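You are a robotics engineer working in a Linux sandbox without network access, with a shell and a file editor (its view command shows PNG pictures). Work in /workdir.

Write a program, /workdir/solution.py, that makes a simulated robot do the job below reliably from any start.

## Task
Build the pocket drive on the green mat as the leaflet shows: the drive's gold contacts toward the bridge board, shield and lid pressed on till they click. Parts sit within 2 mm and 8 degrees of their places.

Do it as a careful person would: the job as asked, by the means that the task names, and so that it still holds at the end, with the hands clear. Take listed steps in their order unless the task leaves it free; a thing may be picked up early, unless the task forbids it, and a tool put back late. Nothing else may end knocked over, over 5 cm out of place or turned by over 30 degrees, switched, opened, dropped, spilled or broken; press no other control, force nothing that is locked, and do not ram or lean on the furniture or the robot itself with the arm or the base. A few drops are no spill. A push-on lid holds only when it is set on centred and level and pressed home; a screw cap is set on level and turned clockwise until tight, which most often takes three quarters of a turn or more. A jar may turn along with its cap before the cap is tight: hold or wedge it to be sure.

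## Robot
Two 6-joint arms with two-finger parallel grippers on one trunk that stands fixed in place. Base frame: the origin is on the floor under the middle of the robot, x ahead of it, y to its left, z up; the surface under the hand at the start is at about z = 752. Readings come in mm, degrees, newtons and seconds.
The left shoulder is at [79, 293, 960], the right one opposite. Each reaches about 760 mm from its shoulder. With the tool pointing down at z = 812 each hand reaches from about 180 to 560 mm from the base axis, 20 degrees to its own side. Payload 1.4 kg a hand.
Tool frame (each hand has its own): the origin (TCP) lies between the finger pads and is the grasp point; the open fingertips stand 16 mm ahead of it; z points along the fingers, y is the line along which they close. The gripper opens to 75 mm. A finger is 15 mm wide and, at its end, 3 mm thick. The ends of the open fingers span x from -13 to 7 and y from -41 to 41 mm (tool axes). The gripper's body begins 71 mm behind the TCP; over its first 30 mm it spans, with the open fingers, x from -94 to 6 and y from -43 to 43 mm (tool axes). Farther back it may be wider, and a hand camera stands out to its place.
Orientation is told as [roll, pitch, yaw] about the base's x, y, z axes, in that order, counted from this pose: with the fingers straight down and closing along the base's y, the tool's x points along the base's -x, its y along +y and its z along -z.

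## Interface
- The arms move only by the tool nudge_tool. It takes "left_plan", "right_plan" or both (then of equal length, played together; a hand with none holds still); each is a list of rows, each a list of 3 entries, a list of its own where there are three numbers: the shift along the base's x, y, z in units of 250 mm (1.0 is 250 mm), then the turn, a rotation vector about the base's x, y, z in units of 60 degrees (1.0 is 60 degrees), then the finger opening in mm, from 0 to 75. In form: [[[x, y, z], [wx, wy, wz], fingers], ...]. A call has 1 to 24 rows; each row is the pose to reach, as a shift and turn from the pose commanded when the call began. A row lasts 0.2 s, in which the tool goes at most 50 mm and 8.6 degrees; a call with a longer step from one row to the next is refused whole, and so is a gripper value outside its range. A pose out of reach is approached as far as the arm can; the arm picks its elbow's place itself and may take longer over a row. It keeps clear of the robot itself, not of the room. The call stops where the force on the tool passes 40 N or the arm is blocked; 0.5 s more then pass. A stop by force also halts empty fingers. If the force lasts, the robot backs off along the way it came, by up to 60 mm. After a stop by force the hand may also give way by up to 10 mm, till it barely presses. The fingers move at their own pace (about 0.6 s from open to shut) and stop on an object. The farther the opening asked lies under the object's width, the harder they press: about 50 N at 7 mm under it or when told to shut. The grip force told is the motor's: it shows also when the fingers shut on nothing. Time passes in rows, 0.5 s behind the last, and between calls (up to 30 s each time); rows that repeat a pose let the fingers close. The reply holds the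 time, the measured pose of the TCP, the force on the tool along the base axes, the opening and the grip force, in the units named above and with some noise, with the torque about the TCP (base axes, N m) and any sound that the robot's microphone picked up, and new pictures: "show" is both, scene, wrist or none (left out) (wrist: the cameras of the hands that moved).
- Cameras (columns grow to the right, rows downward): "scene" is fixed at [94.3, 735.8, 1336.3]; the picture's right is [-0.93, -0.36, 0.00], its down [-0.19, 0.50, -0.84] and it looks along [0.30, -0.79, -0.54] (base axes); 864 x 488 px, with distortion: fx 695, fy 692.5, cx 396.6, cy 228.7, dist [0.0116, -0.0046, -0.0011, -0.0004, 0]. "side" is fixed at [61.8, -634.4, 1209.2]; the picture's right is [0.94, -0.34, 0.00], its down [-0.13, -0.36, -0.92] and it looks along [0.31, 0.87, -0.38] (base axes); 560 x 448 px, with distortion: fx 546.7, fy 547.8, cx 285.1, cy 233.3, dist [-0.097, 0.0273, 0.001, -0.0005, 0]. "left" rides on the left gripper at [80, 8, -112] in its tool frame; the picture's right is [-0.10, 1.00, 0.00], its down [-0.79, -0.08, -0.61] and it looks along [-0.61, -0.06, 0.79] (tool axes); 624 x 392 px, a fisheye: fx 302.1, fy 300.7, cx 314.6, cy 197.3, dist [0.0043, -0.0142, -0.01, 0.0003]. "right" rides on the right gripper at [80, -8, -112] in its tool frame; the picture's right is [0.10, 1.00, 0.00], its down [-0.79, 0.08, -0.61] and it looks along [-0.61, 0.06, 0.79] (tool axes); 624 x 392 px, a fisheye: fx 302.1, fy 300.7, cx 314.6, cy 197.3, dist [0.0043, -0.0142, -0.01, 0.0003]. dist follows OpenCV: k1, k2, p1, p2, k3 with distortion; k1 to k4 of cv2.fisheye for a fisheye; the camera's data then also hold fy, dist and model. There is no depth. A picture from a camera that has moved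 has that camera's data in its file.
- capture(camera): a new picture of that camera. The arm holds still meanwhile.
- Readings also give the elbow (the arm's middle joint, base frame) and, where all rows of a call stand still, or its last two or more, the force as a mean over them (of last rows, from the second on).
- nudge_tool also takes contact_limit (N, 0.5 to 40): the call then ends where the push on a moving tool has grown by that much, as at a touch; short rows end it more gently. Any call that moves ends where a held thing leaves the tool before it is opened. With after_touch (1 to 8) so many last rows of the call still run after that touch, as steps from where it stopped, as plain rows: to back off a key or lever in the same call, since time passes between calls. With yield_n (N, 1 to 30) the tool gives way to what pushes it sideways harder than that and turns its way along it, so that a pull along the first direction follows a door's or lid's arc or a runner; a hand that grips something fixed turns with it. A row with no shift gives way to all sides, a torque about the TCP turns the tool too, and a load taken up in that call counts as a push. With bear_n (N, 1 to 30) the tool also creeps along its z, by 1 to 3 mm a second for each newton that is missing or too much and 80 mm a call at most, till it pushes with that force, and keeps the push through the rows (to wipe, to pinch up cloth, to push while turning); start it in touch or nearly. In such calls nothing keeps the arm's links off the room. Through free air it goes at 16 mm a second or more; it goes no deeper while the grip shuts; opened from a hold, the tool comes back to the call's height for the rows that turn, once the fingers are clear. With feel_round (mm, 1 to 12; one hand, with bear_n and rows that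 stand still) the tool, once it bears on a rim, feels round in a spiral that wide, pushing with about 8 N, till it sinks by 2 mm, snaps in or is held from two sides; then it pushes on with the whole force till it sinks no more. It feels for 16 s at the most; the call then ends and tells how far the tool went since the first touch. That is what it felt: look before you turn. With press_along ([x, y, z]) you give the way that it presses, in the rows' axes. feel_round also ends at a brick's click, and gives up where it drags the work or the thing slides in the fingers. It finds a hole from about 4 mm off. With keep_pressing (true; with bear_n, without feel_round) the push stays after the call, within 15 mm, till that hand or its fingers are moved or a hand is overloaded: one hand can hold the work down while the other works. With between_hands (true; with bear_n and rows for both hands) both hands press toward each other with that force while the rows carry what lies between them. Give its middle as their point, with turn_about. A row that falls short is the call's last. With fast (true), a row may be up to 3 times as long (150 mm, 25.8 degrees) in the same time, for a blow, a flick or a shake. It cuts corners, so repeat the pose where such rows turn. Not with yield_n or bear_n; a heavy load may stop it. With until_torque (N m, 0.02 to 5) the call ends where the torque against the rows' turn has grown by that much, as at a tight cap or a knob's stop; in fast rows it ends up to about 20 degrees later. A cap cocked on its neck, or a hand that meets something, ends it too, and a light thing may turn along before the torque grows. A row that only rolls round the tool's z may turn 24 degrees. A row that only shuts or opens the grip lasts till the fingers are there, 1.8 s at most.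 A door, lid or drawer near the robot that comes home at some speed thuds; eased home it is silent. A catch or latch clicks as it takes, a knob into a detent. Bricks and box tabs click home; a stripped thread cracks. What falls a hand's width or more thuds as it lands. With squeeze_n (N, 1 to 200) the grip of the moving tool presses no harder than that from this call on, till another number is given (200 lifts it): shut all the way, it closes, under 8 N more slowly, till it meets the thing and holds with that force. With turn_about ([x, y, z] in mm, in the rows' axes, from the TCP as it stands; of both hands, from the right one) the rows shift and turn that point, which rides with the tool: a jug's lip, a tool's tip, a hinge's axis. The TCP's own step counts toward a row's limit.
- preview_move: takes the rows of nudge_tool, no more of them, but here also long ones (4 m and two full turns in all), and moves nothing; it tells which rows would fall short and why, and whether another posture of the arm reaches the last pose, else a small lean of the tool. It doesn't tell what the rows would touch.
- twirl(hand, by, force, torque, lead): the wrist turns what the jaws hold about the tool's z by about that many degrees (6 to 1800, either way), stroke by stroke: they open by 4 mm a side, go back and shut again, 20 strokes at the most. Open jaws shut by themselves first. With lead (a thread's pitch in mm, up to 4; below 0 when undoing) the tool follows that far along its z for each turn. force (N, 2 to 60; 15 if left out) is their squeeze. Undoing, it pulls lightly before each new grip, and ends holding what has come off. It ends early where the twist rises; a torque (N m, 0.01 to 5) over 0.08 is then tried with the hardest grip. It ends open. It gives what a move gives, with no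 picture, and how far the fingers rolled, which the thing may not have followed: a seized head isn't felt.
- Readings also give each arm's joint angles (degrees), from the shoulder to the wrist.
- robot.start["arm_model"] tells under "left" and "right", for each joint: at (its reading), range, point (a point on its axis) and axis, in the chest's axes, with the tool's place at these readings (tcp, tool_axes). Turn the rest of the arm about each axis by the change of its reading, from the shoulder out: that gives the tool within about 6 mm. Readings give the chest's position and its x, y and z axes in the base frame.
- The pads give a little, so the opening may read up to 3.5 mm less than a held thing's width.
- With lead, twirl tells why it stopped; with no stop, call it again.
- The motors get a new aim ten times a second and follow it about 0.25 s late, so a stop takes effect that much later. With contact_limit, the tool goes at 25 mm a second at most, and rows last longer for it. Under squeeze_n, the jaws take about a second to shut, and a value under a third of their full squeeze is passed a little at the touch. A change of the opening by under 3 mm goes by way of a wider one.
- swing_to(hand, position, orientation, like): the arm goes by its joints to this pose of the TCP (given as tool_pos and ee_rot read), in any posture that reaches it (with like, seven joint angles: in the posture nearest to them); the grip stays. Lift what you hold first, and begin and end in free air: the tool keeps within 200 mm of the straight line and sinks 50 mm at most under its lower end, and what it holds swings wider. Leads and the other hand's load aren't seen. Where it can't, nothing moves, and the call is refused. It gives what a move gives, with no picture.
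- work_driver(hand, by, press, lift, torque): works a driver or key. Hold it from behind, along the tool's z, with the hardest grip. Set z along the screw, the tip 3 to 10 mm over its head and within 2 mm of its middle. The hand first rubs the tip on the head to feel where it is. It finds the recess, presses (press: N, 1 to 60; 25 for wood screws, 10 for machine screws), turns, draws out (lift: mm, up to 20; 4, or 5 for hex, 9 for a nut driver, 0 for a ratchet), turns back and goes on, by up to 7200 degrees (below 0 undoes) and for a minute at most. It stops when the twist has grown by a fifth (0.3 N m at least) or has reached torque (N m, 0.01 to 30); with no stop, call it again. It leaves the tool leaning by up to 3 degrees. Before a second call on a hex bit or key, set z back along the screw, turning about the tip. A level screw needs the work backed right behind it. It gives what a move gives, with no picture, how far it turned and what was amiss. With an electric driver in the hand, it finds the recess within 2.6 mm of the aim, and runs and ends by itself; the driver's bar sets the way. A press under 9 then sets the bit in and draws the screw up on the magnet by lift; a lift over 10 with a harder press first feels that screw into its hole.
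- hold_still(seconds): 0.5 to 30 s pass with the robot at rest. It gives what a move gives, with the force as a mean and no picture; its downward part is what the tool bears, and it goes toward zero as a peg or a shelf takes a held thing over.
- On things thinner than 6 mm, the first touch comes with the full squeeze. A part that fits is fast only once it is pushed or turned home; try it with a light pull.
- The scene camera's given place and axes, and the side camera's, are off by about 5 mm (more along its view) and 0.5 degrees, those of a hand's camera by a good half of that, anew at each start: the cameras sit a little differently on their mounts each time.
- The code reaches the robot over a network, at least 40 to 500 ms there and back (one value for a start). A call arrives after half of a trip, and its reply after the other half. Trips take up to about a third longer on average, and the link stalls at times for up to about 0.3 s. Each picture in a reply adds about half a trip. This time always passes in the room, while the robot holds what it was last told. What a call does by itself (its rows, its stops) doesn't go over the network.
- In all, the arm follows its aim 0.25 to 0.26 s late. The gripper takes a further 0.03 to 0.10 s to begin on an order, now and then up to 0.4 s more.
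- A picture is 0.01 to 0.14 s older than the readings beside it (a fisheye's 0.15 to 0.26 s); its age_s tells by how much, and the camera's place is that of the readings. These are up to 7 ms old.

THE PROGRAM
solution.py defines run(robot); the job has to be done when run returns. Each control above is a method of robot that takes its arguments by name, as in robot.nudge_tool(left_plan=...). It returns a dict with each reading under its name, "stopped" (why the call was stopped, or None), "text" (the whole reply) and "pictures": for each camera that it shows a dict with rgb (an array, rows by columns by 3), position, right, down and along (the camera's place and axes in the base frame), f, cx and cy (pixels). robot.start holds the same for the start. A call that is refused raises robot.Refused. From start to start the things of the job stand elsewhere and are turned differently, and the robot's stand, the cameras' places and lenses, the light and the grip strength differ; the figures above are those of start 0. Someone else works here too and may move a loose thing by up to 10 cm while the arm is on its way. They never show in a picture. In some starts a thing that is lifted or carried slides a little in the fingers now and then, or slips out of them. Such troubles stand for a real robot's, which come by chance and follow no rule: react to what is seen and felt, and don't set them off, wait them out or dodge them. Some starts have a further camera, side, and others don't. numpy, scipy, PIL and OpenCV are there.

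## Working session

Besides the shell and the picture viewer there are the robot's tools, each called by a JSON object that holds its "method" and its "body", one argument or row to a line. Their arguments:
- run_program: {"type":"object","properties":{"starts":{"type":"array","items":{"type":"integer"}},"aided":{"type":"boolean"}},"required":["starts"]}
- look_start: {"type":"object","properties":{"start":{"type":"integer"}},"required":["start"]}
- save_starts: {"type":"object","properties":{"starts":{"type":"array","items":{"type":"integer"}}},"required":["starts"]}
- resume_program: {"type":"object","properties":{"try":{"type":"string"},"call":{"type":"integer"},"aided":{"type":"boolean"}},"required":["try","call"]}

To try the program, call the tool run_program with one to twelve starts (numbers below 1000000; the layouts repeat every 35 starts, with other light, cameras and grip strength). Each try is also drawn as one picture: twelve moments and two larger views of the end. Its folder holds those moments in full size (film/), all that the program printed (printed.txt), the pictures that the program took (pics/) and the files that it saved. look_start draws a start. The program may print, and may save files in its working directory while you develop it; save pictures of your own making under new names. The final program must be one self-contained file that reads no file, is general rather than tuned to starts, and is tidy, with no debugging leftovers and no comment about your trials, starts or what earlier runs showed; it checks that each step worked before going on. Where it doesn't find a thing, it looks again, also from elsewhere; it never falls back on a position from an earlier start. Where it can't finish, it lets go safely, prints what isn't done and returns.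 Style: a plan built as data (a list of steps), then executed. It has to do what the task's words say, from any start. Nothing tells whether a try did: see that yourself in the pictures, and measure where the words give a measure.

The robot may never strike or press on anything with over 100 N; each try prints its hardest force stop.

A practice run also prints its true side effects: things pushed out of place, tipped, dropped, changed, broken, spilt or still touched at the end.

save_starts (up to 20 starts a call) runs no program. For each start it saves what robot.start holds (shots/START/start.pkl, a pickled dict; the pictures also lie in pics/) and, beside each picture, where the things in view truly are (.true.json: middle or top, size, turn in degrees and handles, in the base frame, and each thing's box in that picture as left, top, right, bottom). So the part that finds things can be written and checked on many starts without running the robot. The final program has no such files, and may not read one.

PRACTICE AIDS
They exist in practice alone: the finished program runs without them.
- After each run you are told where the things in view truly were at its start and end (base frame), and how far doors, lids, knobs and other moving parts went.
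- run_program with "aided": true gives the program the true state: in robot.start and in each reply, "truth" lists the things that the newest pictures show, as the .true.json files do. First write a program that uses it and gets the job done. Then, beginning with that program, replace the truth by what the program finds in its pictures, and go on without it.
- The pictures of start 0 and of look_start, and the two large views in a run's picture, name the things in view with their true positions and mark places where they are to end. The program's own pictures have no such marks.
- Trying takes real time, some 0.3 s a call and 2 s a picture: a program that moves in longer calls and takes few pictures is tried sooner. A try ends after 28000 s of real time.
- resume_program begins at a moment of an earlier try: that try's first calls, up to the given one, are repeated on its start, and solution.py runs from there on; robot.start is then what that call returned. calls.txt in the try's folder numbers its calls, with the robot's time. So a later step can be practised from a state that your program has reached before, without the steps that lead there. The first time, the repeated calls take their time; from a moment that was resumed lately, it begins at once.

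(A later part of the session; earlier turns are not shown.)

```bash
cd /workdir && cat src/d_arm.py
```

```text
# ---------------------------------------------------------------- one arm

SHOULDER, UPPER_ARM, FOREARM, CRANK, WRIST_LINK = 20.0, 264.0, 252.24, 13.76, 74.0
WRIST = np.array([44.0, 0.0, 182.3])
TOOL = pose((0, 0, 16), np.diag([-1.0, 1.0, -1.0]))
LIMITS = np.array([[-100, 100], [-25, 118], [26, 170], [-88, 88], [30, 150], [-118, 118]], float)
# Points of the hand, and the least x at which they keep clear of the beam that carries the arms.
BEAM_GUARD = np.array([[44, 0, 230, 252], [-80, 0, 128, 136], [94, 0, 100, 200]], float)
CARRY_HEIGHT = TABLE + 34.0
WIND_UP = 5.0

# What the readings may hide: joint zeros, sag that goes with posture, play, camera mount, arm base.
ZERO, SAG, PLAY, MOUNT, BASE = slice(0, 6), slice(6, 12), slice(12, 18), slice(18, 24), slice(24, 27)
ERROR_SIGMAS = np.array([1, 1.3, 1.3, 2.5, 2.5, 2.5, 0.2, 0.2, 0.2, 0.4, 0.3, 0.15, 0.13, 0.1, 0.07, 0.09, 0.12, 0.1,
                         3, 3, 3, 0.3, 0.3, 0.3, 4, 4, 4])
WRIST_SAG = 0.9
MID_JOINTS = np.array([30.0, 35.0, 100.0, 45.0, 90.0, 0.0])


class Trouble(Exception):
    """A step did not go as it should."""


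def turn_about(axis, degrees):
    """Rotation matrices about one axis, for any number of angles."""
    angle, (i, j) = np.radians(degrees), ((1, 2), (2, 0), (0, 1))[axis]
    turn = np.zeros((*np.shape(angle), 3, 3))
    turn[..., axis, axis] = 1
    turn[..., i, i] = turn[..., j, j] = np.cos(angle)
    turn[..., j, i], turn[..., i, j] = np.sin(angle), -np.sin(angle)
    return turn


def between(start, end, share):
    """A pose on the straight way from one pose to another."""
    turn = Rotation.from_matrix(end[:3, :3] @ start[:3, :3].T).as_rotvec(degrees=True)
    return pose(start[:3, 3] + share * (end[:3, 3] - start[:3, 3]), rot(share * turn) @ start[:3, :3])


def apart(a, b):
    """Distance and angle between two poses."""
    return norm(a[:3, 3] - b[:3, 3]), norm(to_six(inv(a) @ b)[3:])


def off_beam(hands):
    return (hands[..., 0, :3] @ BEAM_GUARD[:, :3].T + hands[..., 0, 3:] - BEAM_GUARD[:, 3]).min(-1)


class Arm:
    """An arm, its camera and its gripper. `read` and `aim` are hand poses as the motors have them; `hand` is true."""

    def __init__(self, robot, name):
        self.robot, self.name, self.side = robot, name, 1 if name == "left" else -1
        self.base = np.array(robot.start["chest position"]).round() + (60, 300 * self.side, 0)
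        self.errors = np.zeros(len(ERROR_SIGMAS))
        self.note(robot.start)
        self.aim, self.lag, self.lessons, self.opening = self.read, np.zeros(6), 0, 75.0
        self.mount = inv(self.read) @ View(robot.start["pictures"][name]).told
        self.tips = inv(self.mount)
        self.held, self.snapped = None, False

    def note(self, reply):
        turn = Rotation.from_euler("xyz", reply[f"{self.name}_ee_rot"], degrees=True).as_matrix()
        self.read = pose(reply[f"{self.name}_tool_pos"], turn) @ flat(0, 0, -16)
        self.joints = self.inverse(self.read)
        self.width, self.force = reply[f"{self.name}_gripper_width"], np.array(reply[f"{self.name}_force"])
        self.reply = reply

    def forward(self, joints):
        """Hand poses for any number of sets of joint angles."""
        q = np.moveaxis(joints, -1, 0)
        swing, pitch = turn_about(2, -self.side * q[0]), q[1] + q[2] + q[3]
        angles, links = np.radians(np.stack([q[1], q[1] + q[2] - CRANK, pitch], -1)), (UPPER_ARM, FOREARM, WRIST_LINK)
        hands = np.zeros((*np.shape(pitch), 4, 4))
        turn = hands[..., :3, :3] = (swing @ turn_about(1, pitch - 180) @ turn_about(0, self.side * (q[4] - 90))
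                                     @ turn_about(2, self.side * q[5]))
        out, up = (SHOULDER + np.sin(angles) @ links)[..., None], (np.cos(angles) @ links)[..., None]
        hands[..., :3, 3], hands[..., 3, 3] = self.base + swing[..., 0] * out + swing[..., 2] * up - turn @ WRIST, 1
        return hands

    def inverse(self, hands):
        """Joint angles for any number of hand poses. Out of reach, the elbow's angle comes out too small."""
        turn = hands[..., :3, :3]
        x, y, z = np.moveaxis(hands[..., :3, 3] + turn @ WRIST - self.base, -1, 0)
        swing = np.arctan2(y, x)
        c, s = np.cos(swing)[..., None], np.sin(swing)[..., None]
        out, sideways = c * turn[..., 0, :] + s * turn[..., 1, :], c * turn[..., 1, :] - s * turn[..., 0, :]
        pitch = np.arctan2(out[..., 2], turn[..., 2, 2]) + np.pi
        reach, z = np.hypot(x, y) - SHOULDER - WRIST_LINK * np.sin(pitch), z - WRIST_LINK * np.cos(pitch)
        bend = np.arccos(np.clip((reach ** 2 + z ** 2 - UPPER_ARM ** 2 - FOREARM ** 2) / (2 * UPPER_ARM * FOREARM), -1, 1))
        lift = np.arctan2(reach, z) - np.arctan2(FOREARM * np.sin(bend), UPPER_ARM + FOREARM * np.cos(bend))
        elbow = bend + math.radians(CRANK)
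        return np.degrees(np.stack([-self.side * swing, lift, elbow, pitch - lift - elbow,
                                    np.pi / 2 - self.side * np.arcsin(np.clip(sideways[..., 2], -1, 1)),
                                    self.side * np.arctan2(sideways[..., 0], sideways[..., 1])], -1))

    @staticmethod
    def _slack(joints, errors):
        load = (joints - MID_JOINTS) / 60
        load[..., 3] = np.sin(np.radians(joints[..., 1:4].sum(-1)))
        return errors[ZERO] + errors[PLAY] + load * (errors[SAG] + (0, 0, 0, WRIST_SAG, 0, 0))

    def camera_at(self, joints, errors):
        frame = self.forward(joints + self._slack(joints, errors))
        return moved(frame, errors[BASE]) @ self.mount @ from_six(errors[MOUNT])

    @property
    def camera(self):
        return self.camera_at(self.joints, self.errors)

    @property
    def hand(self):
        return self.camera @ self.tips

    def joints_for(self, hands):
        frames = hands @ inv(self.mount @ from_six(self.errors[MOUNT]) @ self.tips)
        frames[..., :3, 3] -= self.errors[BASE]
        true = self.inverse(frames)
        return true - self._slack(true - self._slack(true, self.errors), self.errors)

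    def room(self, hands):
        """How far true hand poses are from the arm's limits, in about degrees; below 0 they cannot be reached."""
        joints = self.joints_for(hands)
        return np.minimum(np.minimum(joints - LIMITS[:, 0], LIMITS[:, 1] - joints).min(-1), off_beam(self.forward(joints)))

    def command_for(self, hand):
        """The aim at which the hand, on its way down, comes to rest in this true pose."""
        frame = self.forward(self.joints_for(hand))
        return pose(frame[:3, 3] - self.lag[:3], rot(-self.lag[3:]) @ frame[:3, :3])

    def miss(self):
        return np.r_[self.read[:3, 3] - self.aim[:3, 3], to_six(self.read @ inv(self.aim))[3:]]

    def line(self, start, end, rows=1, stride=40.0):
        distance, angle = apart(start, end)
        rows = max(rows, int(distance / stride) + 1, int(angle / 7) + 1)
        return [between(start, end, (i + 1) / rows) for i in range(rows)]

    def arc(self, start, end):
        """A way that swings round the shoulder and turns each wrist joint evenly, so that none meets its limit."""
        ends = self.inverse(np.array([start, end]))
        wrists = [carry(T, WRIST) - self.base for T in (start, end)]
        count = 12 + int(np.abs(ends[1] - ends[0]).max())
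        way, least = [], [min(10.0, off_beam(T)) for T in (start, end)]
        for share in np.linspace(0, 1, count):
            frame = self.forward(ends[0] + share * (ends[1] - ends[0]))
            wrist = carry(frame, WRIST) - self.base
            wrist[:2] *= np.interp(share, (0, 1), [norm(w[:2]) for w in wrists]) / norm(wrist[:2])
            frame[:2, 3] = (self.base + wrist - frame[:3, :3] @ WRIST)[:2]
            frame[2, 3] = np.interp(share, (0, 1), (start[2, 3], end[2, 3]))
            frame[0, 3] += max(0.0, np.interp(share, (0, 1), least) - off_beam(frame))
            way.append(frame)
        kept = [start]
        for this, following in zip(way[1:], way[2:]):
            distance, angle = apart(kept[-1], following)
            if distance > 42 or angle > 8:
                kept.append(this)
        return kept[1:] + [end]

    def rows(self, aims, openings):
        start = self.aim @ TOOL
        return [[((tool[:3, 3] - start[:3, 3]) / 250).tolist(), (to_six(tool @ inv(start))[3:] / 60).tolist(), float(gap)]
                for tool, gap in zip((aim @ TOOL for aim in aims), openings)]

    def play(self, aims, opening=None, look=False, **options):
        """Sends the hand through these aims, with one opening for all or one each. Tells whether all were played."""
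        openings = list(np.broadcast_to(self.opening if opening is None else opening, len(aims)))
        aims, openings = list(aims) + aims[-1:] * look, openings + openings[-1:] * look
        while aims:
            count = len(aims) if len(aims) <= 24 else min(24, len(aims) - 4)
            show = {"show": "wrist"} if look and count == len(aims) else {}
            reply = self.robot.nudge_tool(**{f"{self.name}_plan": self.rows(aims[:count], openings[:count])},
                                          **show, **options)
            self.note(reply)
            for sound in re.findall(r"\b(snap|click|pop)", " ".join(re.findall(r"heard.*", reply["text"]))):
                self.snapped = sound != "pop"
            trace_call(self, aims[count - 1], reply)
            self.aim, self.opening = aims[count - 1], openings[count - 1]
            if reply["stopped"] or "out of reach" in reply["text"]:
                self.aim, self.lag, self.lessons = self.read, np.zeros(6), 0
                return False
            aims, openings = aims[count:], openings[count:]
        return True

    def must_play(self, aims, opening=None, look=False, **options):
        if not self.play(aims, opening, look, **options):
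            raise Trouble(f"the {self.name} arm stopped: {self.reply['stopped'] or 'out of reach'}")

    def learn_lag(self, touching=False):
        """Learns from the last way down how far from its aim the hand comes to rest."""
        self.lessons += 1
        gain = np.maximum(1 / self.lessons, (0.35, 0.35, 0.25, 0.5, 0.5, 0.5))
        self.lag += gain * (self.miss() - self.lag) * (np.array([1, 1, 0, 0, 0, 1]) if touching else 1)

    def way_down(self, above, goal):
        """A small swing aside, which takes up the play in the joints always the same way, and then briskly down."""
        out = above[:2, 3] - self.base[:2]
        aside = moved(above, np.array([-out[1], out[0], 0]) * self.side * WIND_UP / norm(out))
        return [aside] * 2 + [above] * 2 + self.line(above, goal, stride=11)

    def way_up(self, height):
        start = moved(self.aim, (0, 0, max(0.0, height - self.aim[2, 3])))
        return start, self.line(self.aim, start, rows=2, stride=25) if start[2, 3] > self.aim[2, 3] + 0.5 else []

    def travel(self, hand, opening=None, clearance=0.0):
        """Goes up to a safe height, over to a true hand pose and down to it, and takes a picture."""
        goal = self.command_for(hand)
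        start, rise = self.way_up(CARRY_HEIGHT + clearance + self.read[2, 3] - self.hand[2, 3])
        down = self.way_down(moved(goal, (0, 0, max(8.0, CARRY_HEIGHT + clearance - hand[2, 3]))), goal)
        way = self.arc(start, down[0]) + down[1:]
        self.must_play(rise + way, [self.opening] * len(rise) + [self.opening if opening is None else opening] * len(way), True)
        self.lessons = min(self.lessons, 1)
        self.learn_lag()

    def drop_to(self, hand, hop, look=True):
        """Comes down to a true hand pose nearby, from `hop` above it."""
        goal = self.command_for(hand)
        start, rise = self.way_up(goal[2, 3] + hop)
        down = self.way_down(moved(goal, (0, 0, hop)), goal)
        over = self.line(start, moved(down[0], (0, 0, start[2, 3] - down[0][2, 3])), stride=25)
        self.must_play(rise + over + self.line(over[-1], down[0], stride=25) + down[2:], look=look)

    def settle(self, hand, hop, tolerance=0.9):
        """Comes down to a true hand pose in free air, and again until the readings show it within the tolerance."""
        for attempt in range(5):
            self.drop_to(hand, hop, look=False)
            if self.pressing() > 3.5:
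                raise Trouble(f"the {self.name} hand met something on its way down")
            self.learn_lag()
            if np.abs(self.hand[:3, 3] - hand[:3, 3]).max() < tolerance * (1 + attempt / 4):
                return

    def rise(self, height, opening=None, look=False):
        self.must_play(self.line(self.aim, moved(self.aim, (0, 0, height)), rows=2, stride=20), opening, look)

    def shift(self, down, look=False):
        self.must_play(self.line(self.aim, moved(self.aim, (0, 0, -down)), stride=6), look=look)

    def pressing(self):
        """How many mm the aim lies deeper than the hand would need in free air."""
        return self.miss()[2] - self.lag[2]

    def set_fingers(self, opening, **options):
        self.must_play([self.aim], opening, **options)
```

```bash
cd /workdir && cat src/e_world.py
```

```text
# ---------------------------------------------------------------- what is known of the table

class Thing:
    """A part. It lies loose (`place` tells where), is held (`in_hand`), or is fitted (`seat`, in the case's frame)."""

    def __init__(self, world, kind, score):
        self.world, self.kind, self.score = world, kind, score
        self.slot = slice(len(world.state), len(world.state) + 4)
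        self.shape, self.holder, self.gripped, self.in_hand, self.seat = kind.shape, None, None, None, None
        self.measured, self.clicked = False, False

    @property
    def place(self):
        if self.seat is not None:
            return self.world.case.place @ self.seat
        if self.holder is not None:
            return self.holder.hand @ self.in_hand
        return flat(*self.world.state[self.slot])


@dataclass
class Sight:
    """A picture of a hand's camera, with the fingers masked."""
    view: View
    arm: Arm
    joints: np.ndarray
    gain: np.ndarray

    @property
    def camera(self):
        return self.arm.camera_at(self.joints, self.arm.errors)


def tinted(fit, gain):
    """Whether the coloured faces of a fitted shape have their colours."""
    votes = {}
    for name, (colour, area) in fit.colours.items():
        tint = TINTS.get(name.split()[0])
        if tint and name.endswith("top"):
            votes.setdefault(tint, []).append((colour_maps(np.maximum(colour, 0), gain)[tint], area))
    return all(sum((share - 0.3) * area for share, area in faces) >= 0 for faces in votes.values())


def believable(fit, kind, gain, least_seen=0.45, clutter=0.0):
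    return (fit is not None and fit.misfit < (0.48 if kind.big else 0.56) + clutter and fit.seen > least_seen
            and tinted(fit, gain))


def board_end(view, shape, T):
    """The case's pose the right way round, judged by what is inside it; None if that does not show."""
    view, fittings = view.masked(~INSIDE.cover(view, T)), Shape(shape.blocks[2:])
    poses = [T, T @ flat(0, 0, 0, 180)]
    fits = [refine(view, fittings, T, spread(0.7, 0.7, 0.7, 0.3, 0.3, 0.5), reach=2, steps=3) for T in poses]
    misfits = [1.0 if fit is None else min(fit.misfit, 1.0) for fit in fits]
    trace("board end", misfits)
    return poses[np.argmin(misfits)] if min(misfits) < max(misfits) - 0.15 else None


def fit_noise(fit):
    """Covariance of a fitted pose, with the errors that sharpness and shading cause."""
    eye = inv(fit.T)[:3, 3]
    along = np.r_[eye, 0, 0, 0] * 0.0018
    return (2 * inv(fit.info + spread(30, 30, 30, 20, 20, 20)) + np.outer(along, along)
            + np.diag(np.square([0.1, 0.1, 0.1, 0.1, 0.1, 0.05])))


class World:
    """One Kalman filter over the errors of both arms and the places of the loose parts, and a map of the free mat."""

    def __init__(self, robot):
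        self.robot = robot
        self.arms = [Arm(robot, "left"), Arm(robot, "right")]
        count = len(ERROR_SIGMAS)
        self.slots = {arm: slice(i * count, (i + 1) * count) for i, arm in enumerate(self.arms)}
        self.state, self.cov = np.zeros(2 * count), np.diag(np.tile(ERROR_SIGMAS, 2) ** 2)
        self.loose, self.fitted, self.fixtures = [], [], []
        self.active, self.bounds = None, None
        self.levels = {BOARD: ON_REST, SHIELD: ON_REST, DRIVE: ON_REST}
        self.gains, self.last_joints = {}, {arm: arm.joints for arm in self.arms}
        self.tip_fits, self.close_looks = {arm: [] for arm in self.arms}, dict.fromkeys(self.arms, 0)
        self.plot = Plot(100, 820, -460, 500, 4.0)
        self.green, self.weight = (np.zeros(self.plot.xy.shape[:2]) for _ in range(2))

    @property
    def case(self):
        return next((t for t in self.loose if t.kind is CASE and t.measured), None)

    # -------- the filter

    def add(self, kind, x, y, yaw, score, z=None):
        thing = Thing(self, kind, score)
        self.state = np.r_[self.state, x, y, self.levels.get(kind, TABLE) if z is None else z, yaw]
        self.cov = np.pad(self.cov, (0, 4))
        self.put(thing, flat(*self.state[thing.slot]), 30, 30)
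        self.loose.append(thing)
        return thing

    def put(self, thing, place, sigma, sigma_yaw):
        """Forgets where a thing was and takes it to be about here."""
        self.state[thing.slot] = np.r_[place[:3, 3], yaw_of(place)]
        self.cov[thing.slot], self.cov[:, thing.slot] = 0, 0
        sigma_z = 0.1 if place[2, 3] < TABLE + 1 else 0.3
        self.cov[thing.slot, thing.slot] = np.diag(np.square([sigma, sigma, sigma_z, sigma_yaw]))

    def disturb(self, thing, sigma):
        self.cov[thing.slot, thing.slot] += np.diag([sigma, sigma, 0, sigma]) ** 2

    def _share_errors(self):
        for arm, slot in self.slots.items():
            arm.errors = self.state[slot].copy()

    def _expect(self, sight, thing, state):
        """The thing's pose in the camera's frame at this state, and its slope by the state."""
        arm, slot = sight.arm, self.slots[sight.arm]

        def seen(x):
            return inv(arm.camera_at(sight.joints, x[slot])) @ flat(*x[thing.slot])

        T, slope = seen(state), np.zeros((6, len(state)))
        for i in np.r_[slot, thing.slot]:
            nudged = state.copy()
            nudged[i] += 1e-3
            slope[:, i] = to_six(inv(T) @ seen(nudged)) / 1e-3
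        return T, slope

    def _update(self, sight, thing, fit, limit=40.0):
        """Takes in a fitted pose, unless it is at odds with what is known."""
        state = self.state
        for _ in range(2):
            T, slope = self._expect(sight, thing, state)
            surprise = to_six(inv(T) @ fit.T) + slope @ (state - self.state)
            weight = inv(slope @ self.cov @ slope.T + fit_noise(fit))
            gain = self.cov @ slope.T @ weight
            state = self.state + gain @ surprise
        trace("update", thing.kind.name, to_six(inv(self._expect(sight, thing, self.state)[0]) @ fit.T), surprise @ weight @ surprise, fit.misfit, fit.seen)
        if surprise @ weight @ surprise > limit:
            return False
        self.state, self.cov = state, self.cov - gain @ slope @ self.cov
        self._share_errors()
        thing.measured, thing.score = True, 2.0
        self.close_looks[sight.arm] += thing.kind.big
        return True

    def height_doubt(self, arm):
        """Standard deviation of the height of the fingertips where they are now."""
        slot, steps = self.slots[arm], np.eye(len(arm.errors)) * 1e-3
        slope = np.array([(arm.camera_at(arm.joints, arm.errors + step) @ arm.tips - arm.hand)[2, 3] for step in steps])
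        return math.sqrt(slope @ self.cov[slot, slot] @ slope) / 1e-3

    # -------- pictures

    def see(self, arm):
        """Takes in the picture of the arm's last reply."""
        view = View(arm.reply["pictures"][arm.name])
        keep = np.ones(len(self.state))
        keep[self.slots[arm]][PLAY] = math.exp(-0.4 - np.abs(arm.joints - self.last_joints[arm]).mean() / 10)
        self.last_joints[arm] = arm.joints
        self.state, self.cov = self.state * keep, self.cov * np.outer(keep, keep)
        self.cov[self.slots[arm], self.slots[arm]] += np.diag((1 - keep[self.slots[arm]] ** 2) * ERROR_SIGMAS ** 2)
        self._share_errors()
        gain = mat_gain(view.rgb)
        if gain is not None or arm not in self.gains:
            self.gains[arm] = np.ones(3, np.float32) if gain is None else gain
        if len(self.tip_fits[arm]) < 5 and arm.held is None and arm.width > 50:
            self._find_tips(arm, view)
        fingers = Shape(finger_blocks(arm.width, body=True)).cover(view, arm.tips, 2)
        fingers[275:] = True
        sight = Sight(view.masked(fingers), arm, arm.joints, self.gains[arm])
        if self.close_looks[arm] >= 2 and arm.held is None:
            self.map_mat(sight.view, sight.camera, sight.gain, 10.0)
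        return sight

    def _find_tips(self, arm, view):
        """Measures where the fingertips are in the camera's frame."""
        lower = np.zeros((view.height, view.width), bool)
        lower[232:] = True
        fit = refine(view.masked(lower), Shape(finger_blocks(arm.width)), inv(arm.mount),
                     spread(4, 4, 4, 0.2, 0.1, 0.2), reach=16)
        if fit is not None and fit.misfit < 0.5:
            self.tip_fits[arm].append(to_six(arm.mount @ fit.T))
            arm.tips = inv(arm.mount) @ from_six(np.median(self.tip_fits[arm], 0))
            trace("tips", arm.name, self.tip_fits[arm][-1], fit.misfit)

    def map_mat(self, view, camera, gain, trust):
        maps, shown = self.plot.paint(view, camera, TABLE, gain, 58 if trust > 1 else 72)
        self.weight = np.where(shown, np.minimum(self.weight, 3) + trust, self.weight)
        self.green += shown * (maps["green"] - self.green) * trust / np.maximum(self.weight, trust)
        self.bounds = None

    def mat_bounds(self):
        """Least and greatest x and y of the green mat."""
        if self.bounds is not None:
            return self.bounds
        green = cv2.morphologyEx((self.green > 0.45).astype(np.uint8), cv2.MORPH_OPEN, np.ones((5, 5), np.uint8))
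        count, labels, stats, _ = cv2.connectedComponentsWithStats(green)
        large = [i for i in range(1, count) if stats[i, cv2.CC_STAT_AREA] * self.plot.step ** 2 > 7000]
        if not large:
            raise Trouble("the green mat is not in view")
        points = self.plot.xy[np.isin(labels, large)]
        self.bounds = points.min(0), points.max(0)
        return self.bounds

    def footprint(self, place, half, margin=0.0):
        local = (self.plot.xy - place[:2, 3]) @ place[:2, :2]
        return (np.abs(local) < np.add(half[:2], margin)).all(-1)

    def free_room(self, mover):
        """For each cell of the map, how far the bare mat reaches round it once this thing is lifted."""
        free = cv2.medianBlur((self.green > 0.5).astype(np.uint8), 3) > 0
        if mover.place[2, 3] < TABLE + 5:
            free |= self.footprint(mover.place, mover.kind.half, 12)
        for place, half in self.fixtures + [(t.place, t.kind.half) for t in self.loose if t is not mover and t.measured]:
            free &= ~self.footprint(place, half, 2)
        return cv2.distanceTransform(np.pad(free, 1).astype(np.uint8), cv2.DIST_L2, 5)[1:-1, 1:-1] * self.plot.step

    def candidates(self, view, camera, gain, kind, near=None, radius=400.0):
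        """(score, x, y, yaw) of what looks like this kind of part on the mat, and a test for what the picture shows."""
        low, high = self.mat_bounds()
        low, high = low - 14, high + 14
        if near is not None:
            low, high = np.maximum(low, near - radius), np.minimum(high, near + radius)
        if (high - low).min() < 20:
            return []
        plot = Plot(low[0], high[0], low[1], high[1], 3.0 if kind.big else 2.0)
        maps, _ = plot.paint(view, camera, self.levels.get(kind, TABLE) + kind.face, gain, 72)
        found = [c for c in plot.search(maps, kind, 6 if kind is BUMPER else 3) if c[0] > 0.42]
        return [c for c in found if not self.taken(c[1:3], kind)]

    def taken(self, xy, kind):
        """Whether a known part of another kind lies at a spot."""
        return any((np.abs(carry(inv(t.place), (*xy, TABLE))[:2]) < np.add(t.kind.half[:2], 4)).all()
                   for t in self.loose if t.measured and t.kind is not kind and t.holder is None)

    def glance(self, view, camera, gain, kinds):
        """Notes what a far picture seems to show, to be checked from close by."""
        for kind in kinds:
            for score, x, y, yaw in self.candidates(view, camera, gain, kind):
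                same = [t for t in self.loose if t.kind is kind
                        and norm(t.place[:2, 3] - (x, y)) < 18 + 0.4 * kind.radius]
                if not same:
                    self.add(kind, x, y, yaw, score)
                elif not same[0].measured:
                    same[0].score = min(1.9, max(same[0].score, score) + 0.1)

    @staticmethod
    def _without_held(sight):
        held = sight.arm.held
        return sight.view.masked(held.shape.cover(sight.view, sight.arm.tips @ held.in_hand, 3)) if held else sight.view

    def in_view(self, sight, thing):
        """The share of a thing that the picture should show."""
        local = carry(inv(sight.camera) @ thing.place, thing.kind.shape.points)
        pixels = sight.view.project(local)
        pixels = pixels[sight.view.inside(pixels, 6) & (local[:, 2] > 0)].astype(int)
        return (~self._without_held(sight).hidden[pixels[:, 1], pixels[:, 0]]).sum() / len(local)

    def measure(self, sight, thing, least_seen=0.45):
        """Fits a thing about where it is expected, and takes the result in."""
        T, slope = self._expect(sight, thing, self.state)
        doubt = 2 * slope @ self.cov @ slope.T + np.diag([1.0, 1.0, 1.0, 0.5, 0.5, 1.0])
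        reach = 2 * sight.view.focal[0] * math.sqrt(np.trace(doubt[:3, :3])) / norm(T[:3, 3])
        fit = refine(self._without_held(sight), thing.shape, T, inv(doubt), reach=min(max(reach, 4), 16))
        trace_fit(sight, thing.shape, fit, T, 'measure ' + thing.kind.name)
        if believable(fit, thing.kind, sight.gain, least_seen) and self._update(sight, thing, fit):
            return fit
        trace("not measured", thing.kind.name, fit and (fit.misfit, fit.seen, tinted(fit, sight.gain)))
        return None

    def identify(self, sight, thing, x, y, yaw):
        """The best fit of a kind of part at a spot, of all the ways in which it may be turned."""
        view, eye, kind = self._without_held(sight), inv(sight.camera), thing.kind
        yaws = {CASE: (0, 180), BUMPER: range(0, 360, 30), SHIELD: (0, 30, 60)}.get(kind, (0,))
        lean = 0.7 if self.close_looks[sight.arm] >= 2 else 3.0
        prior = spread(8, 8, 3 * lean, lean, lean, 20)
        guesses = [eye @ flat(x, y, self.levels.get(kind, TABLE), yaw + turn) for turn in yaws]
        fits = [refine(view, thing.shape, T, prior, reach=16 if kind.big else 4, fine=False, steps=8 if kind.big else 3)
                for T in guesses]
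        rough = sorted(((f, T) for f, T in zip(fits, guesses) if f is not None), key=lambda pair: pair[0].misfit)
        fits = [refine(view, thing.shape, T, prior, start=f.T) for f, T in rough[:4]]
        fits = [f for f in fits if believable(f, kind, sight.gain)]
        trace("identify", kind.name, x, y, [(round(f.misfit, 2), int(f.explained / 1000), round(yaw_of(sight.camera @ f.T))) for f in fits])
        fit = min(fits, key=lambda f: f.misfit, default=None)
        if kind is CASE and fit is not None:
            T = board_end(view, thing.shape, fit.T)
            return None if T is None else refine(view, thing.shape, T, prior)
        return fit

    def hunt(self, sight, thing, radius=140.0):
        """Searches a picture for a thing that is not just where it was expected; the nearest of its kind will do."""
        near = thing.place[:2, 3]
        found = self.candidates(self._without_held(sight), sight.camera, sight.gain, thing.kind, near, radius)
        twins = [t for t in self.loose if t is not thing and t.kind is thing.kind and t.measured]
        for _, x, y, yaw in sorted(found, key=lambda c: norm(near - c[1:3]) - 60 * c[0]):
            if any(norm(t.place[:2, 3] - (x, y)) < 12 for t in twins):
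                continue
            fit = self.identify(sight, thing, x, y, yaw)
            if fit is None:
                continue
            trace_fit(sight, thing.shape, fit, fit.T, 'hunt ' + thing.kind.name)
            before, place = thing.place, sight.camera @ fit.T
            self.put(thing, flat(*place[:2, 3], self.levels.get(thing.kind, TABLE), yaw_of(place)), 30, 30)
            if self._update(sight, thing, fit):
                self.loose = [t for t in self.loose if t is thing or t.kind is not thing.kind
                              or (t.kind is BUMPER and norm(t.place[:2, 3] - place[:2, 3]) > 11)]
                return fit
            self.put(thing, before, 30, 30)
        return None

    def spot(self, sight, thing, least_seen=0.45):
        return (thing.measured and self.measure(sight, thing, least_seen)) or self.hunt(sight, thing)

    # -------- parts in the hand and in the case

    def take(self, arm, thing, in_hand):
        thing.gripped = in_hand
        if thing.place[2, 3] < TABLE + 5:
            self.green[self.footprint(thing.place, thing.kind.half, 10)] = 1.0
        arm.held, thing.holder, thing.in_hand = thing, arm, in_hand

    def release(self, arm):
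        thing = arm.held
        place = thing.place
        arm.held, thing.holder, self.levels[thing.kind] = None, None, TABLE
        self.put(thing, flat(*place[:2, 3], TABLE, yaw_of(place)), 3, 4)

    def measure_held(self, sight):
        """Fits the part in the fingers. A small part keeps its height and lean there, which one picture cannot tell."""
        arm, thing = sight.arm, sight.arm.held
        prior = spread(3, 0.5, 1.0, 1.0, 3, 1.5) if thing.kind.big else spread(3, 0.3, 0.005, 0.005, 0.005, 0.7)
        axes = np.kron(np.eye(2), flat(0, 0, 0, yaw_of(thing.gripped))[:3, :3])
        fit = refine(sight.view, thing.shape, arm.tips @ thing.gripped, axes.T @ prior @ axes, start=arm.tips @ thing.in_hand,
                     reach=8 if thing.kind.big else 4)
        trace_fit(sight, thing.shape, fit, arm.tips @ thing.gripped, 'held ' + thing.kind.name)
        return inv(arm.tips) @ fit.T if believable(fit, thing.kind, sight.gain, 0.15, 0.08) else None

    def measure_fitted(self, sight, kind, seat):
        """Where in the case a part sits that should be in this seat."""
        eye = inv(sight.camera) @ self.case.place
        fit = refine(sight.view, kind.shape, eye @ seat, spread(2, 2, 0.02, 0.3, 0.3, 5), reach=4)
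        trace_fit(sight, kind.shape, fit, eye @ seat, 'fitted ' + kind.name)
        return inv(eye) @ fit.T if believable(fit, kind, sight.gain, clutter=0.2) else None

    def fit_in(self, thing, seat):
        if thing in self.loose:
            self.loose.remove(thing)
            self.fitted.append(thing)
        thing.seat = flat(*seat[:3, 3], yaw_of(seat))
        self.case.shape = Shape(CASE.shape.blocks + [b.at(t.seat) for t in self.fitted for b in t.kind.shape.blocks])
```

```bash
cd /workdir && cat src/f_plan.py
```

```text
# ---------------------------------------------------------------- choosing arms, grips and places

PITCHES = (0, 8, -8, 16, -16, 24, -24, 32, 38)
ROLLS = {DRIVE: (0, 5, -5, 9, -9, 13, -13), LID: (0, 4, -4, 6.5, -6.5)}
PICK_GAP, RELEASE_GAP = 12.0, 5.5
DETOUR = 6.0
# Corners of the gripper's body and of the camera, in the hand's frame.
BULK = np.array([(x, y, 87.0) for x in (-6, 94) for y in (-43, 43)] + [(-100, y, 108.0) for y in (-28, 28)])


@functools.lru_cache(None)
def finger_points(opening):
    """Points on the lower part of both fingers, in the hand's frame."""
    points = []
    for z in (0, 1, 3, 5, 8, 12, 18, 25):
        back, thickness = np.interp(z, (0, 1, 25), (4.8, 6.7, 26.9)), np.interp(z, (0, 1, 25), (2.3, 2.7, 7.5))
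        for share in np.linspace(0, 1, 6):
            outer = thickness + share * (min(thickness, 3) - thickness)
            points += [(share * (back + 5.5) - 5.5, s * (opening / 2 + y), z) for s in (1, -1) for y in (0, outer)]
    return np.array(points)


def hits(points, boxes, margin):
    """For each set of points, whether one lies in or under a box, given as (pose of its foot, half size and height)."""
    touched = np.zeros(points.shape[:-2], bool)
    for T, half in boxes:
        local = carry(inv(T), points)
        touched |= ((np.abs(local[..., :2]) < np.add(half[:2], margin)).all(-1) & (local[..., 2] < half[2] + margin)).any(-1)
    return touched


def block_box(block):
    low, high = block.outline.min(0), block.outline.max(0)
    return flat(*(low + high) / 2, 0), (*(high - low) / 2, block.z1)


class Grips:
    """All ways to hold a kind of part. Those that lean or are off centre cost more; they serve to reach farther.

    `picks` are the hand poses for taking the part up; they differ from `poses` where the hand rolls sideways for that.
    """

    def __init__(self, kind):
        ways = []
        for T, width in kind.grips:
            slides = (0, 14, -14, 28, -28) + (40, -40) * (kind is not DRIVE) if width > 50 else (0,)
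            for pitch, slide, roll in itertools.product(PITCHES, slides, ROLLS.get(kind, (0,))):
                lean = pose((slide, 0, 5.5 * abs(math.sin(math.radians(pitch)))), (0, -pitch, 0))
                sink = max(0.0, T[2, 3] + width / 2 * abs(math.sin(math.radians(roll))) - kind.half[2] + 3.2)
                cost = (pitch / 9) ** 2 + (slide / 16) ** 2 + T[2, 3] / 10 + 2.5 * abs(roll) + 12 * (width < 5)
                ways.append((T @ lean, T @ pose((0, 0, -sink * bool(roll)), (roll, 0, 0)) @ lean, width, cost,
                             abs(pitch) <= 8 and abs(slide) <= 14 and not roll))
        self.poses, self.picks, self.widths, self.costs, self.exact = map(np.array, zip(*ways))
        self.on_pick = np.array([carry(T, np.vstack([finger_points(min(75.0, width + PICK_GAP)), BULK]))
                                 for T, width in zip(self.picks, self.widths)])

    def fingers(self, gap):
        return np.array([carry(T, finger_points(width + gap)) for T, width in zip(self.poses, self.widths)])


@dataclass
class Move:
    """One arm takes a part by a grip to a goal: a spot on the mat or, if `seat` is given, a seat in the case."""
    cost: float
    arm: Arm
    thing: Thing
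    pick: np.ndarray
    grip: np.ndarray
    width: float
    goal: np.ndarray
    seat: np.ndarray = None
    final: bool = True


class Planner:
    def __init__(self, world):
        self.world = world
        self.grips = {kind: Grips(kind) for kind in COUNTS}

    def strain(self, arm, hands, fine=False):
        """Cost of true hand poses: 0 well within reach, infinite out of it or too near the leaflet's stand."""
        room = arm.room(hands) - 7.0 * fine
        bulk = hands[..., :3, :3] @ BULK.T + hands[..., :3, 3:]
        clear = (bulk[..., 0, :] - 0.4 * (bulk[..., 2, :] - TABLE) < self.world.mat_bounds()[1][0] + 30).all(-1)
        return np.where((room > 3) & clear, np.square(np.maximum(0, 14 - room) / 7), np.inf)

    def pick_costs(self, arm, thing):
        """Cost of each grip on a thing where it lies."""
        grips, place = self.grips[thing.kind], thing.place
        boxes = [(t.place, t.kind.half) for t in self.world.loose if t is not thing and t.measured]
        fingers = carry(place, grips.on_pick)
        crowding = 2.0 * hits(fingers, boxes, 5.0) + 30.0 * hits(fingers, boxes + self.world.fixtures, 0.5)
        crowding[fingers[..., 2].min(1) < TABLE] = np.inf
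        return grips.costs + crowding + self.strain(arm, place @ grips.picks)

    def seat_costs(self, kind, seat):
        """Cost of each grip at a seat: the fingers have to find room, and the camera has to see the case."""
        grips = self.grips[kind]
        earlier = list(SEATS)[:list(SEATS).index(kind)]
        blocks = CASE.shape.blocks + [b.at(T) for k in earlier for T in SEATS[k][:COUNTS[k]] for b in k.shape.blocks]
        boxes = [block_box(block) for block in blocks]
        fingers = carry(seat, np.concatenate([grips.fingers(0), grips.fingers(RELEASE_GAP)], 1))
        hidden = np.maximum(0, inv(seat @ grips.poses)[:, 0, 3]) / 12
        return np.where(grips.exact & ~hits(fingers, boxes, 0.5), hidden + 1.5 * hits(fingers, boxes, 1.5), np.inf)

    def carry_costs(self, arm, kind, costs, goals, fine=False):
        """Cost of each goal with each grip; only the cheapest grips are worked out."""
        chosen = [i for i in np.argsort(costs)[:16] if np.isfinite(costs[i])]
        total = np.full((len(goals), len(costs)), np.inf)
        for i in chosen:
            total[:, i] = costs[i] + self.strain(arm, goals @ self.grips[kind].poses[i], fine)
        return total

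    def best_move(self, thing, goals, extra=0.0, grip_costs=0.0, fine=False):
        """The cheapest move of a thing to one of these goals, each with its extra cost."""
        grips, moves = self.grips[thing.kind], []
        for arm in self.world.arms:
            costs = self.carry_costs(arm, thing.kind, self.pick_costs(arm, thing) + grip_costs, goals, fine)
            costs += np.reshape(extra, (-1, 1)) + 0.3 * (arm is not self.world.active)
            goal, grip = np.unravel_index(costs.argmin(), costs.shape)
            moves.append(Move(costs[goal, grip], arm, thing, grips.picks[grip], grips.poses[grip], grips.widths[grip],
                              goals[goal]))
        return min(moves, key=lambda move: move.cost)

    def free_spots(self, thing):
        """Poses on the mat where a thing would lie with room for the fingers round it, and how cramped they are."""
        world, kind = self.world, thing.kind
        room, (low, high) = world.free_room(thing), world.mat_bounds()
        spots = np.array([flat(x, y, TABLE, yaw) for x in np.arange(low[0] + 30, high[0] - 30, 18)
                          for y in np.arange(low[1] + 30, high[1] - 30, 18) for yaw in range(0, 360, 30)])
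        outline = np.array([(x * kind.half[0], y * kind.half[1], 0, 1) for x in np.linspace(-1, 1, 7) for y in (-1, 0, 1)])
        cells = np.round(((spots @ outline.T)[:, :2] - world.plot.corner[:, None]) / world.plot.step).astype(int)
        least = room[np.clip(cells[:, 0], 0, room.shape[0] - 1), np.clip(cells[:, 1], 0, room.shape[1] - 1)].min(1)
        return spots[least >= 16], np.square(np.maximum(0, 34 - least[least >= 16]) / 12)

    def onward_costs(self, kind, spots, goals, grip_costs):
        """For each spot, the least cost of taking a part from there to one of the goals."""
        best = np.full(len(spots), np.inf)
        for arm in self.world.arms:
            at_goal = np.min([self.grips[kind].costs + costs + self.strain(arm, goal @ self.grips[kind].poses, kind is not CASE)
                              for goal, costs in zip(goals, grip_costs)], 0)
            best = np.minimum(best, self.carry_costs(arm, kind, at_goal, spots).min(1))
        return best

    def by_way_of_mat(self, thing, goals, grip_costs):
        """The move to a free spot from which the goals are best reached; failing that, to a handier spot."""
        spots, cramped = self.free_spots(thing)
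        if not len(spots):
            raise Trouble(f"no room on the mat for the {thing.kind.name}")
        handy = [self.strain(arm, spots @ self.grips[thing.kind].poses[0]) for arm in self.world.arms]
        onward = np.minimum(self.onward_costs(thing.kind, spots, goals, grip_costs), 30 + np.minimum(handy, 10).sum(0))
        move = self.best_move(thing, spots, cramped + onward + norm(spots[:, :2, 3] - thing.place[:2, 3], axis=1) / 300)
        move.cost, move.final = move.cost + DETOUR, False
        return move

    def toward_seat(self, things, seats):
        """The next move that gets one of these things into one of these seats."""
        kind = things[0].kind
        goals, grip_costs = [self.world.case.place @ seat for seat in seats], [self.seat_costs(kind, s) for s in seats]
        moves = []
        for thing in things:
            for seat, goal, costs in zip(seats, goals, grip_costs):
                moves.append(self.best_move(thing, goal[None], grip_costs=costs, fine=True))
                moves[-1].seat = seat
        if min(move.cost for move in moves) > DETOUR:
            moves += [self.by_way_of_mat(thing, goals, grip_costs) for thing in things]
        move = min(moves, key=lambda move: move.cost)
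        if not np.isfinite(move.cost):
            raise Trouble(f"the {kind.name} is out of reach")
        return move

    def site_costs(self, sites, todo):
        """For each pose of the case, about what the work that is left would cost. `todo` holds (kind, seats) pairs."""
        total = np.zeros(len(sites))
        for kind, seats in todo:
            things = [t for t in self.world.loose if t.kind is kind and t.measured]
            best = np.full(len(sites), np.inf)
            for seat in seats:
                at_seat = self.seat_costs(kind, seat)
                for arm in self.world.arms:
                    direct = np.min([self.pick_costs(arm, t) for t in things] + [self.grips[kind].costs + DETOUR], 0)
                    best = np.minimum(best, self.carry_costs(arm, kind, direct + at_seat, sites @ seat, True).min(1))
            total += best
        return total

    def toward_site(self, todo):
        """The next move of the case toward a good place to build, or None if it may stay."""
        case = self.world.case
        spots, cramped = self.free_spots(case)
        costs = self.site_costs(np.concatenate([case.place[None], spots]), todo)
        stay, costs = costs[0], costs[1:] + cramped
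        if stay <= costs.min(initial=np.inf) + 2 * DETOUR and np.isfinite(stay):
            return None
        if not np.isfinite(costs).any():
            raise Trouble("there is no free place within reach for the case")
        move = self.best_move(case, spots, costs)
        if move.cost > costs.min() + 40:
            best = np.argsort(costs)[:12]
            move = self.by_way_of_mat(case, spots[best], costs[best] - costs.min())
        if not np.isfinite(move.cost):
            raise Trouble("the case is out of reach")
        return None if stay <= move.cost + DETOUR / 2 and np.isfinite(stay) else move

    def viewpoint(self, arm, point, distance, unlike=None):
        """(cost, hand pose) from which the arm's camera sees a point well, if possible turned away from a yaw."""
        eye, hands, costs = inv(arm.tips)[:3, 3], [], []
        for pitch in (0, 12, 24, -12):
            for slant in (16, 25):
                ray = np.array([math.sin(math.radians(slant)), 0, -math.cos(math.radians(slant))])
                for yaw in range(0, 360, 15):
                    turn = turn_about(2, yaw) @ turn_about(1, -pitch)
                    hands.append(pose(point - turn @ (eye + distance * ray), turn))
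                    hands[-1][2, 3] = max(hands[-1][2, 3], CARRY_HEIGHT + 4)
                    alike = 0 if unlike is None else max(0, 70 - abs(wrap(yaw - unlike))) / 15
                    costs.append((pitch / 12) ** 2 + slant / 30 + alike)
        hands = np.array(hands)
        joints = arm.joints_for(hands)
        costs = costs + self.strain(arm, hands) + np.abs(joints - arm.joints).mean(1) / 40 + np.abs(joints[:, 5]) / 150
        return costs.min() + 1.0 * (arm is not self.world.active), hands[costs.argmin()]
```

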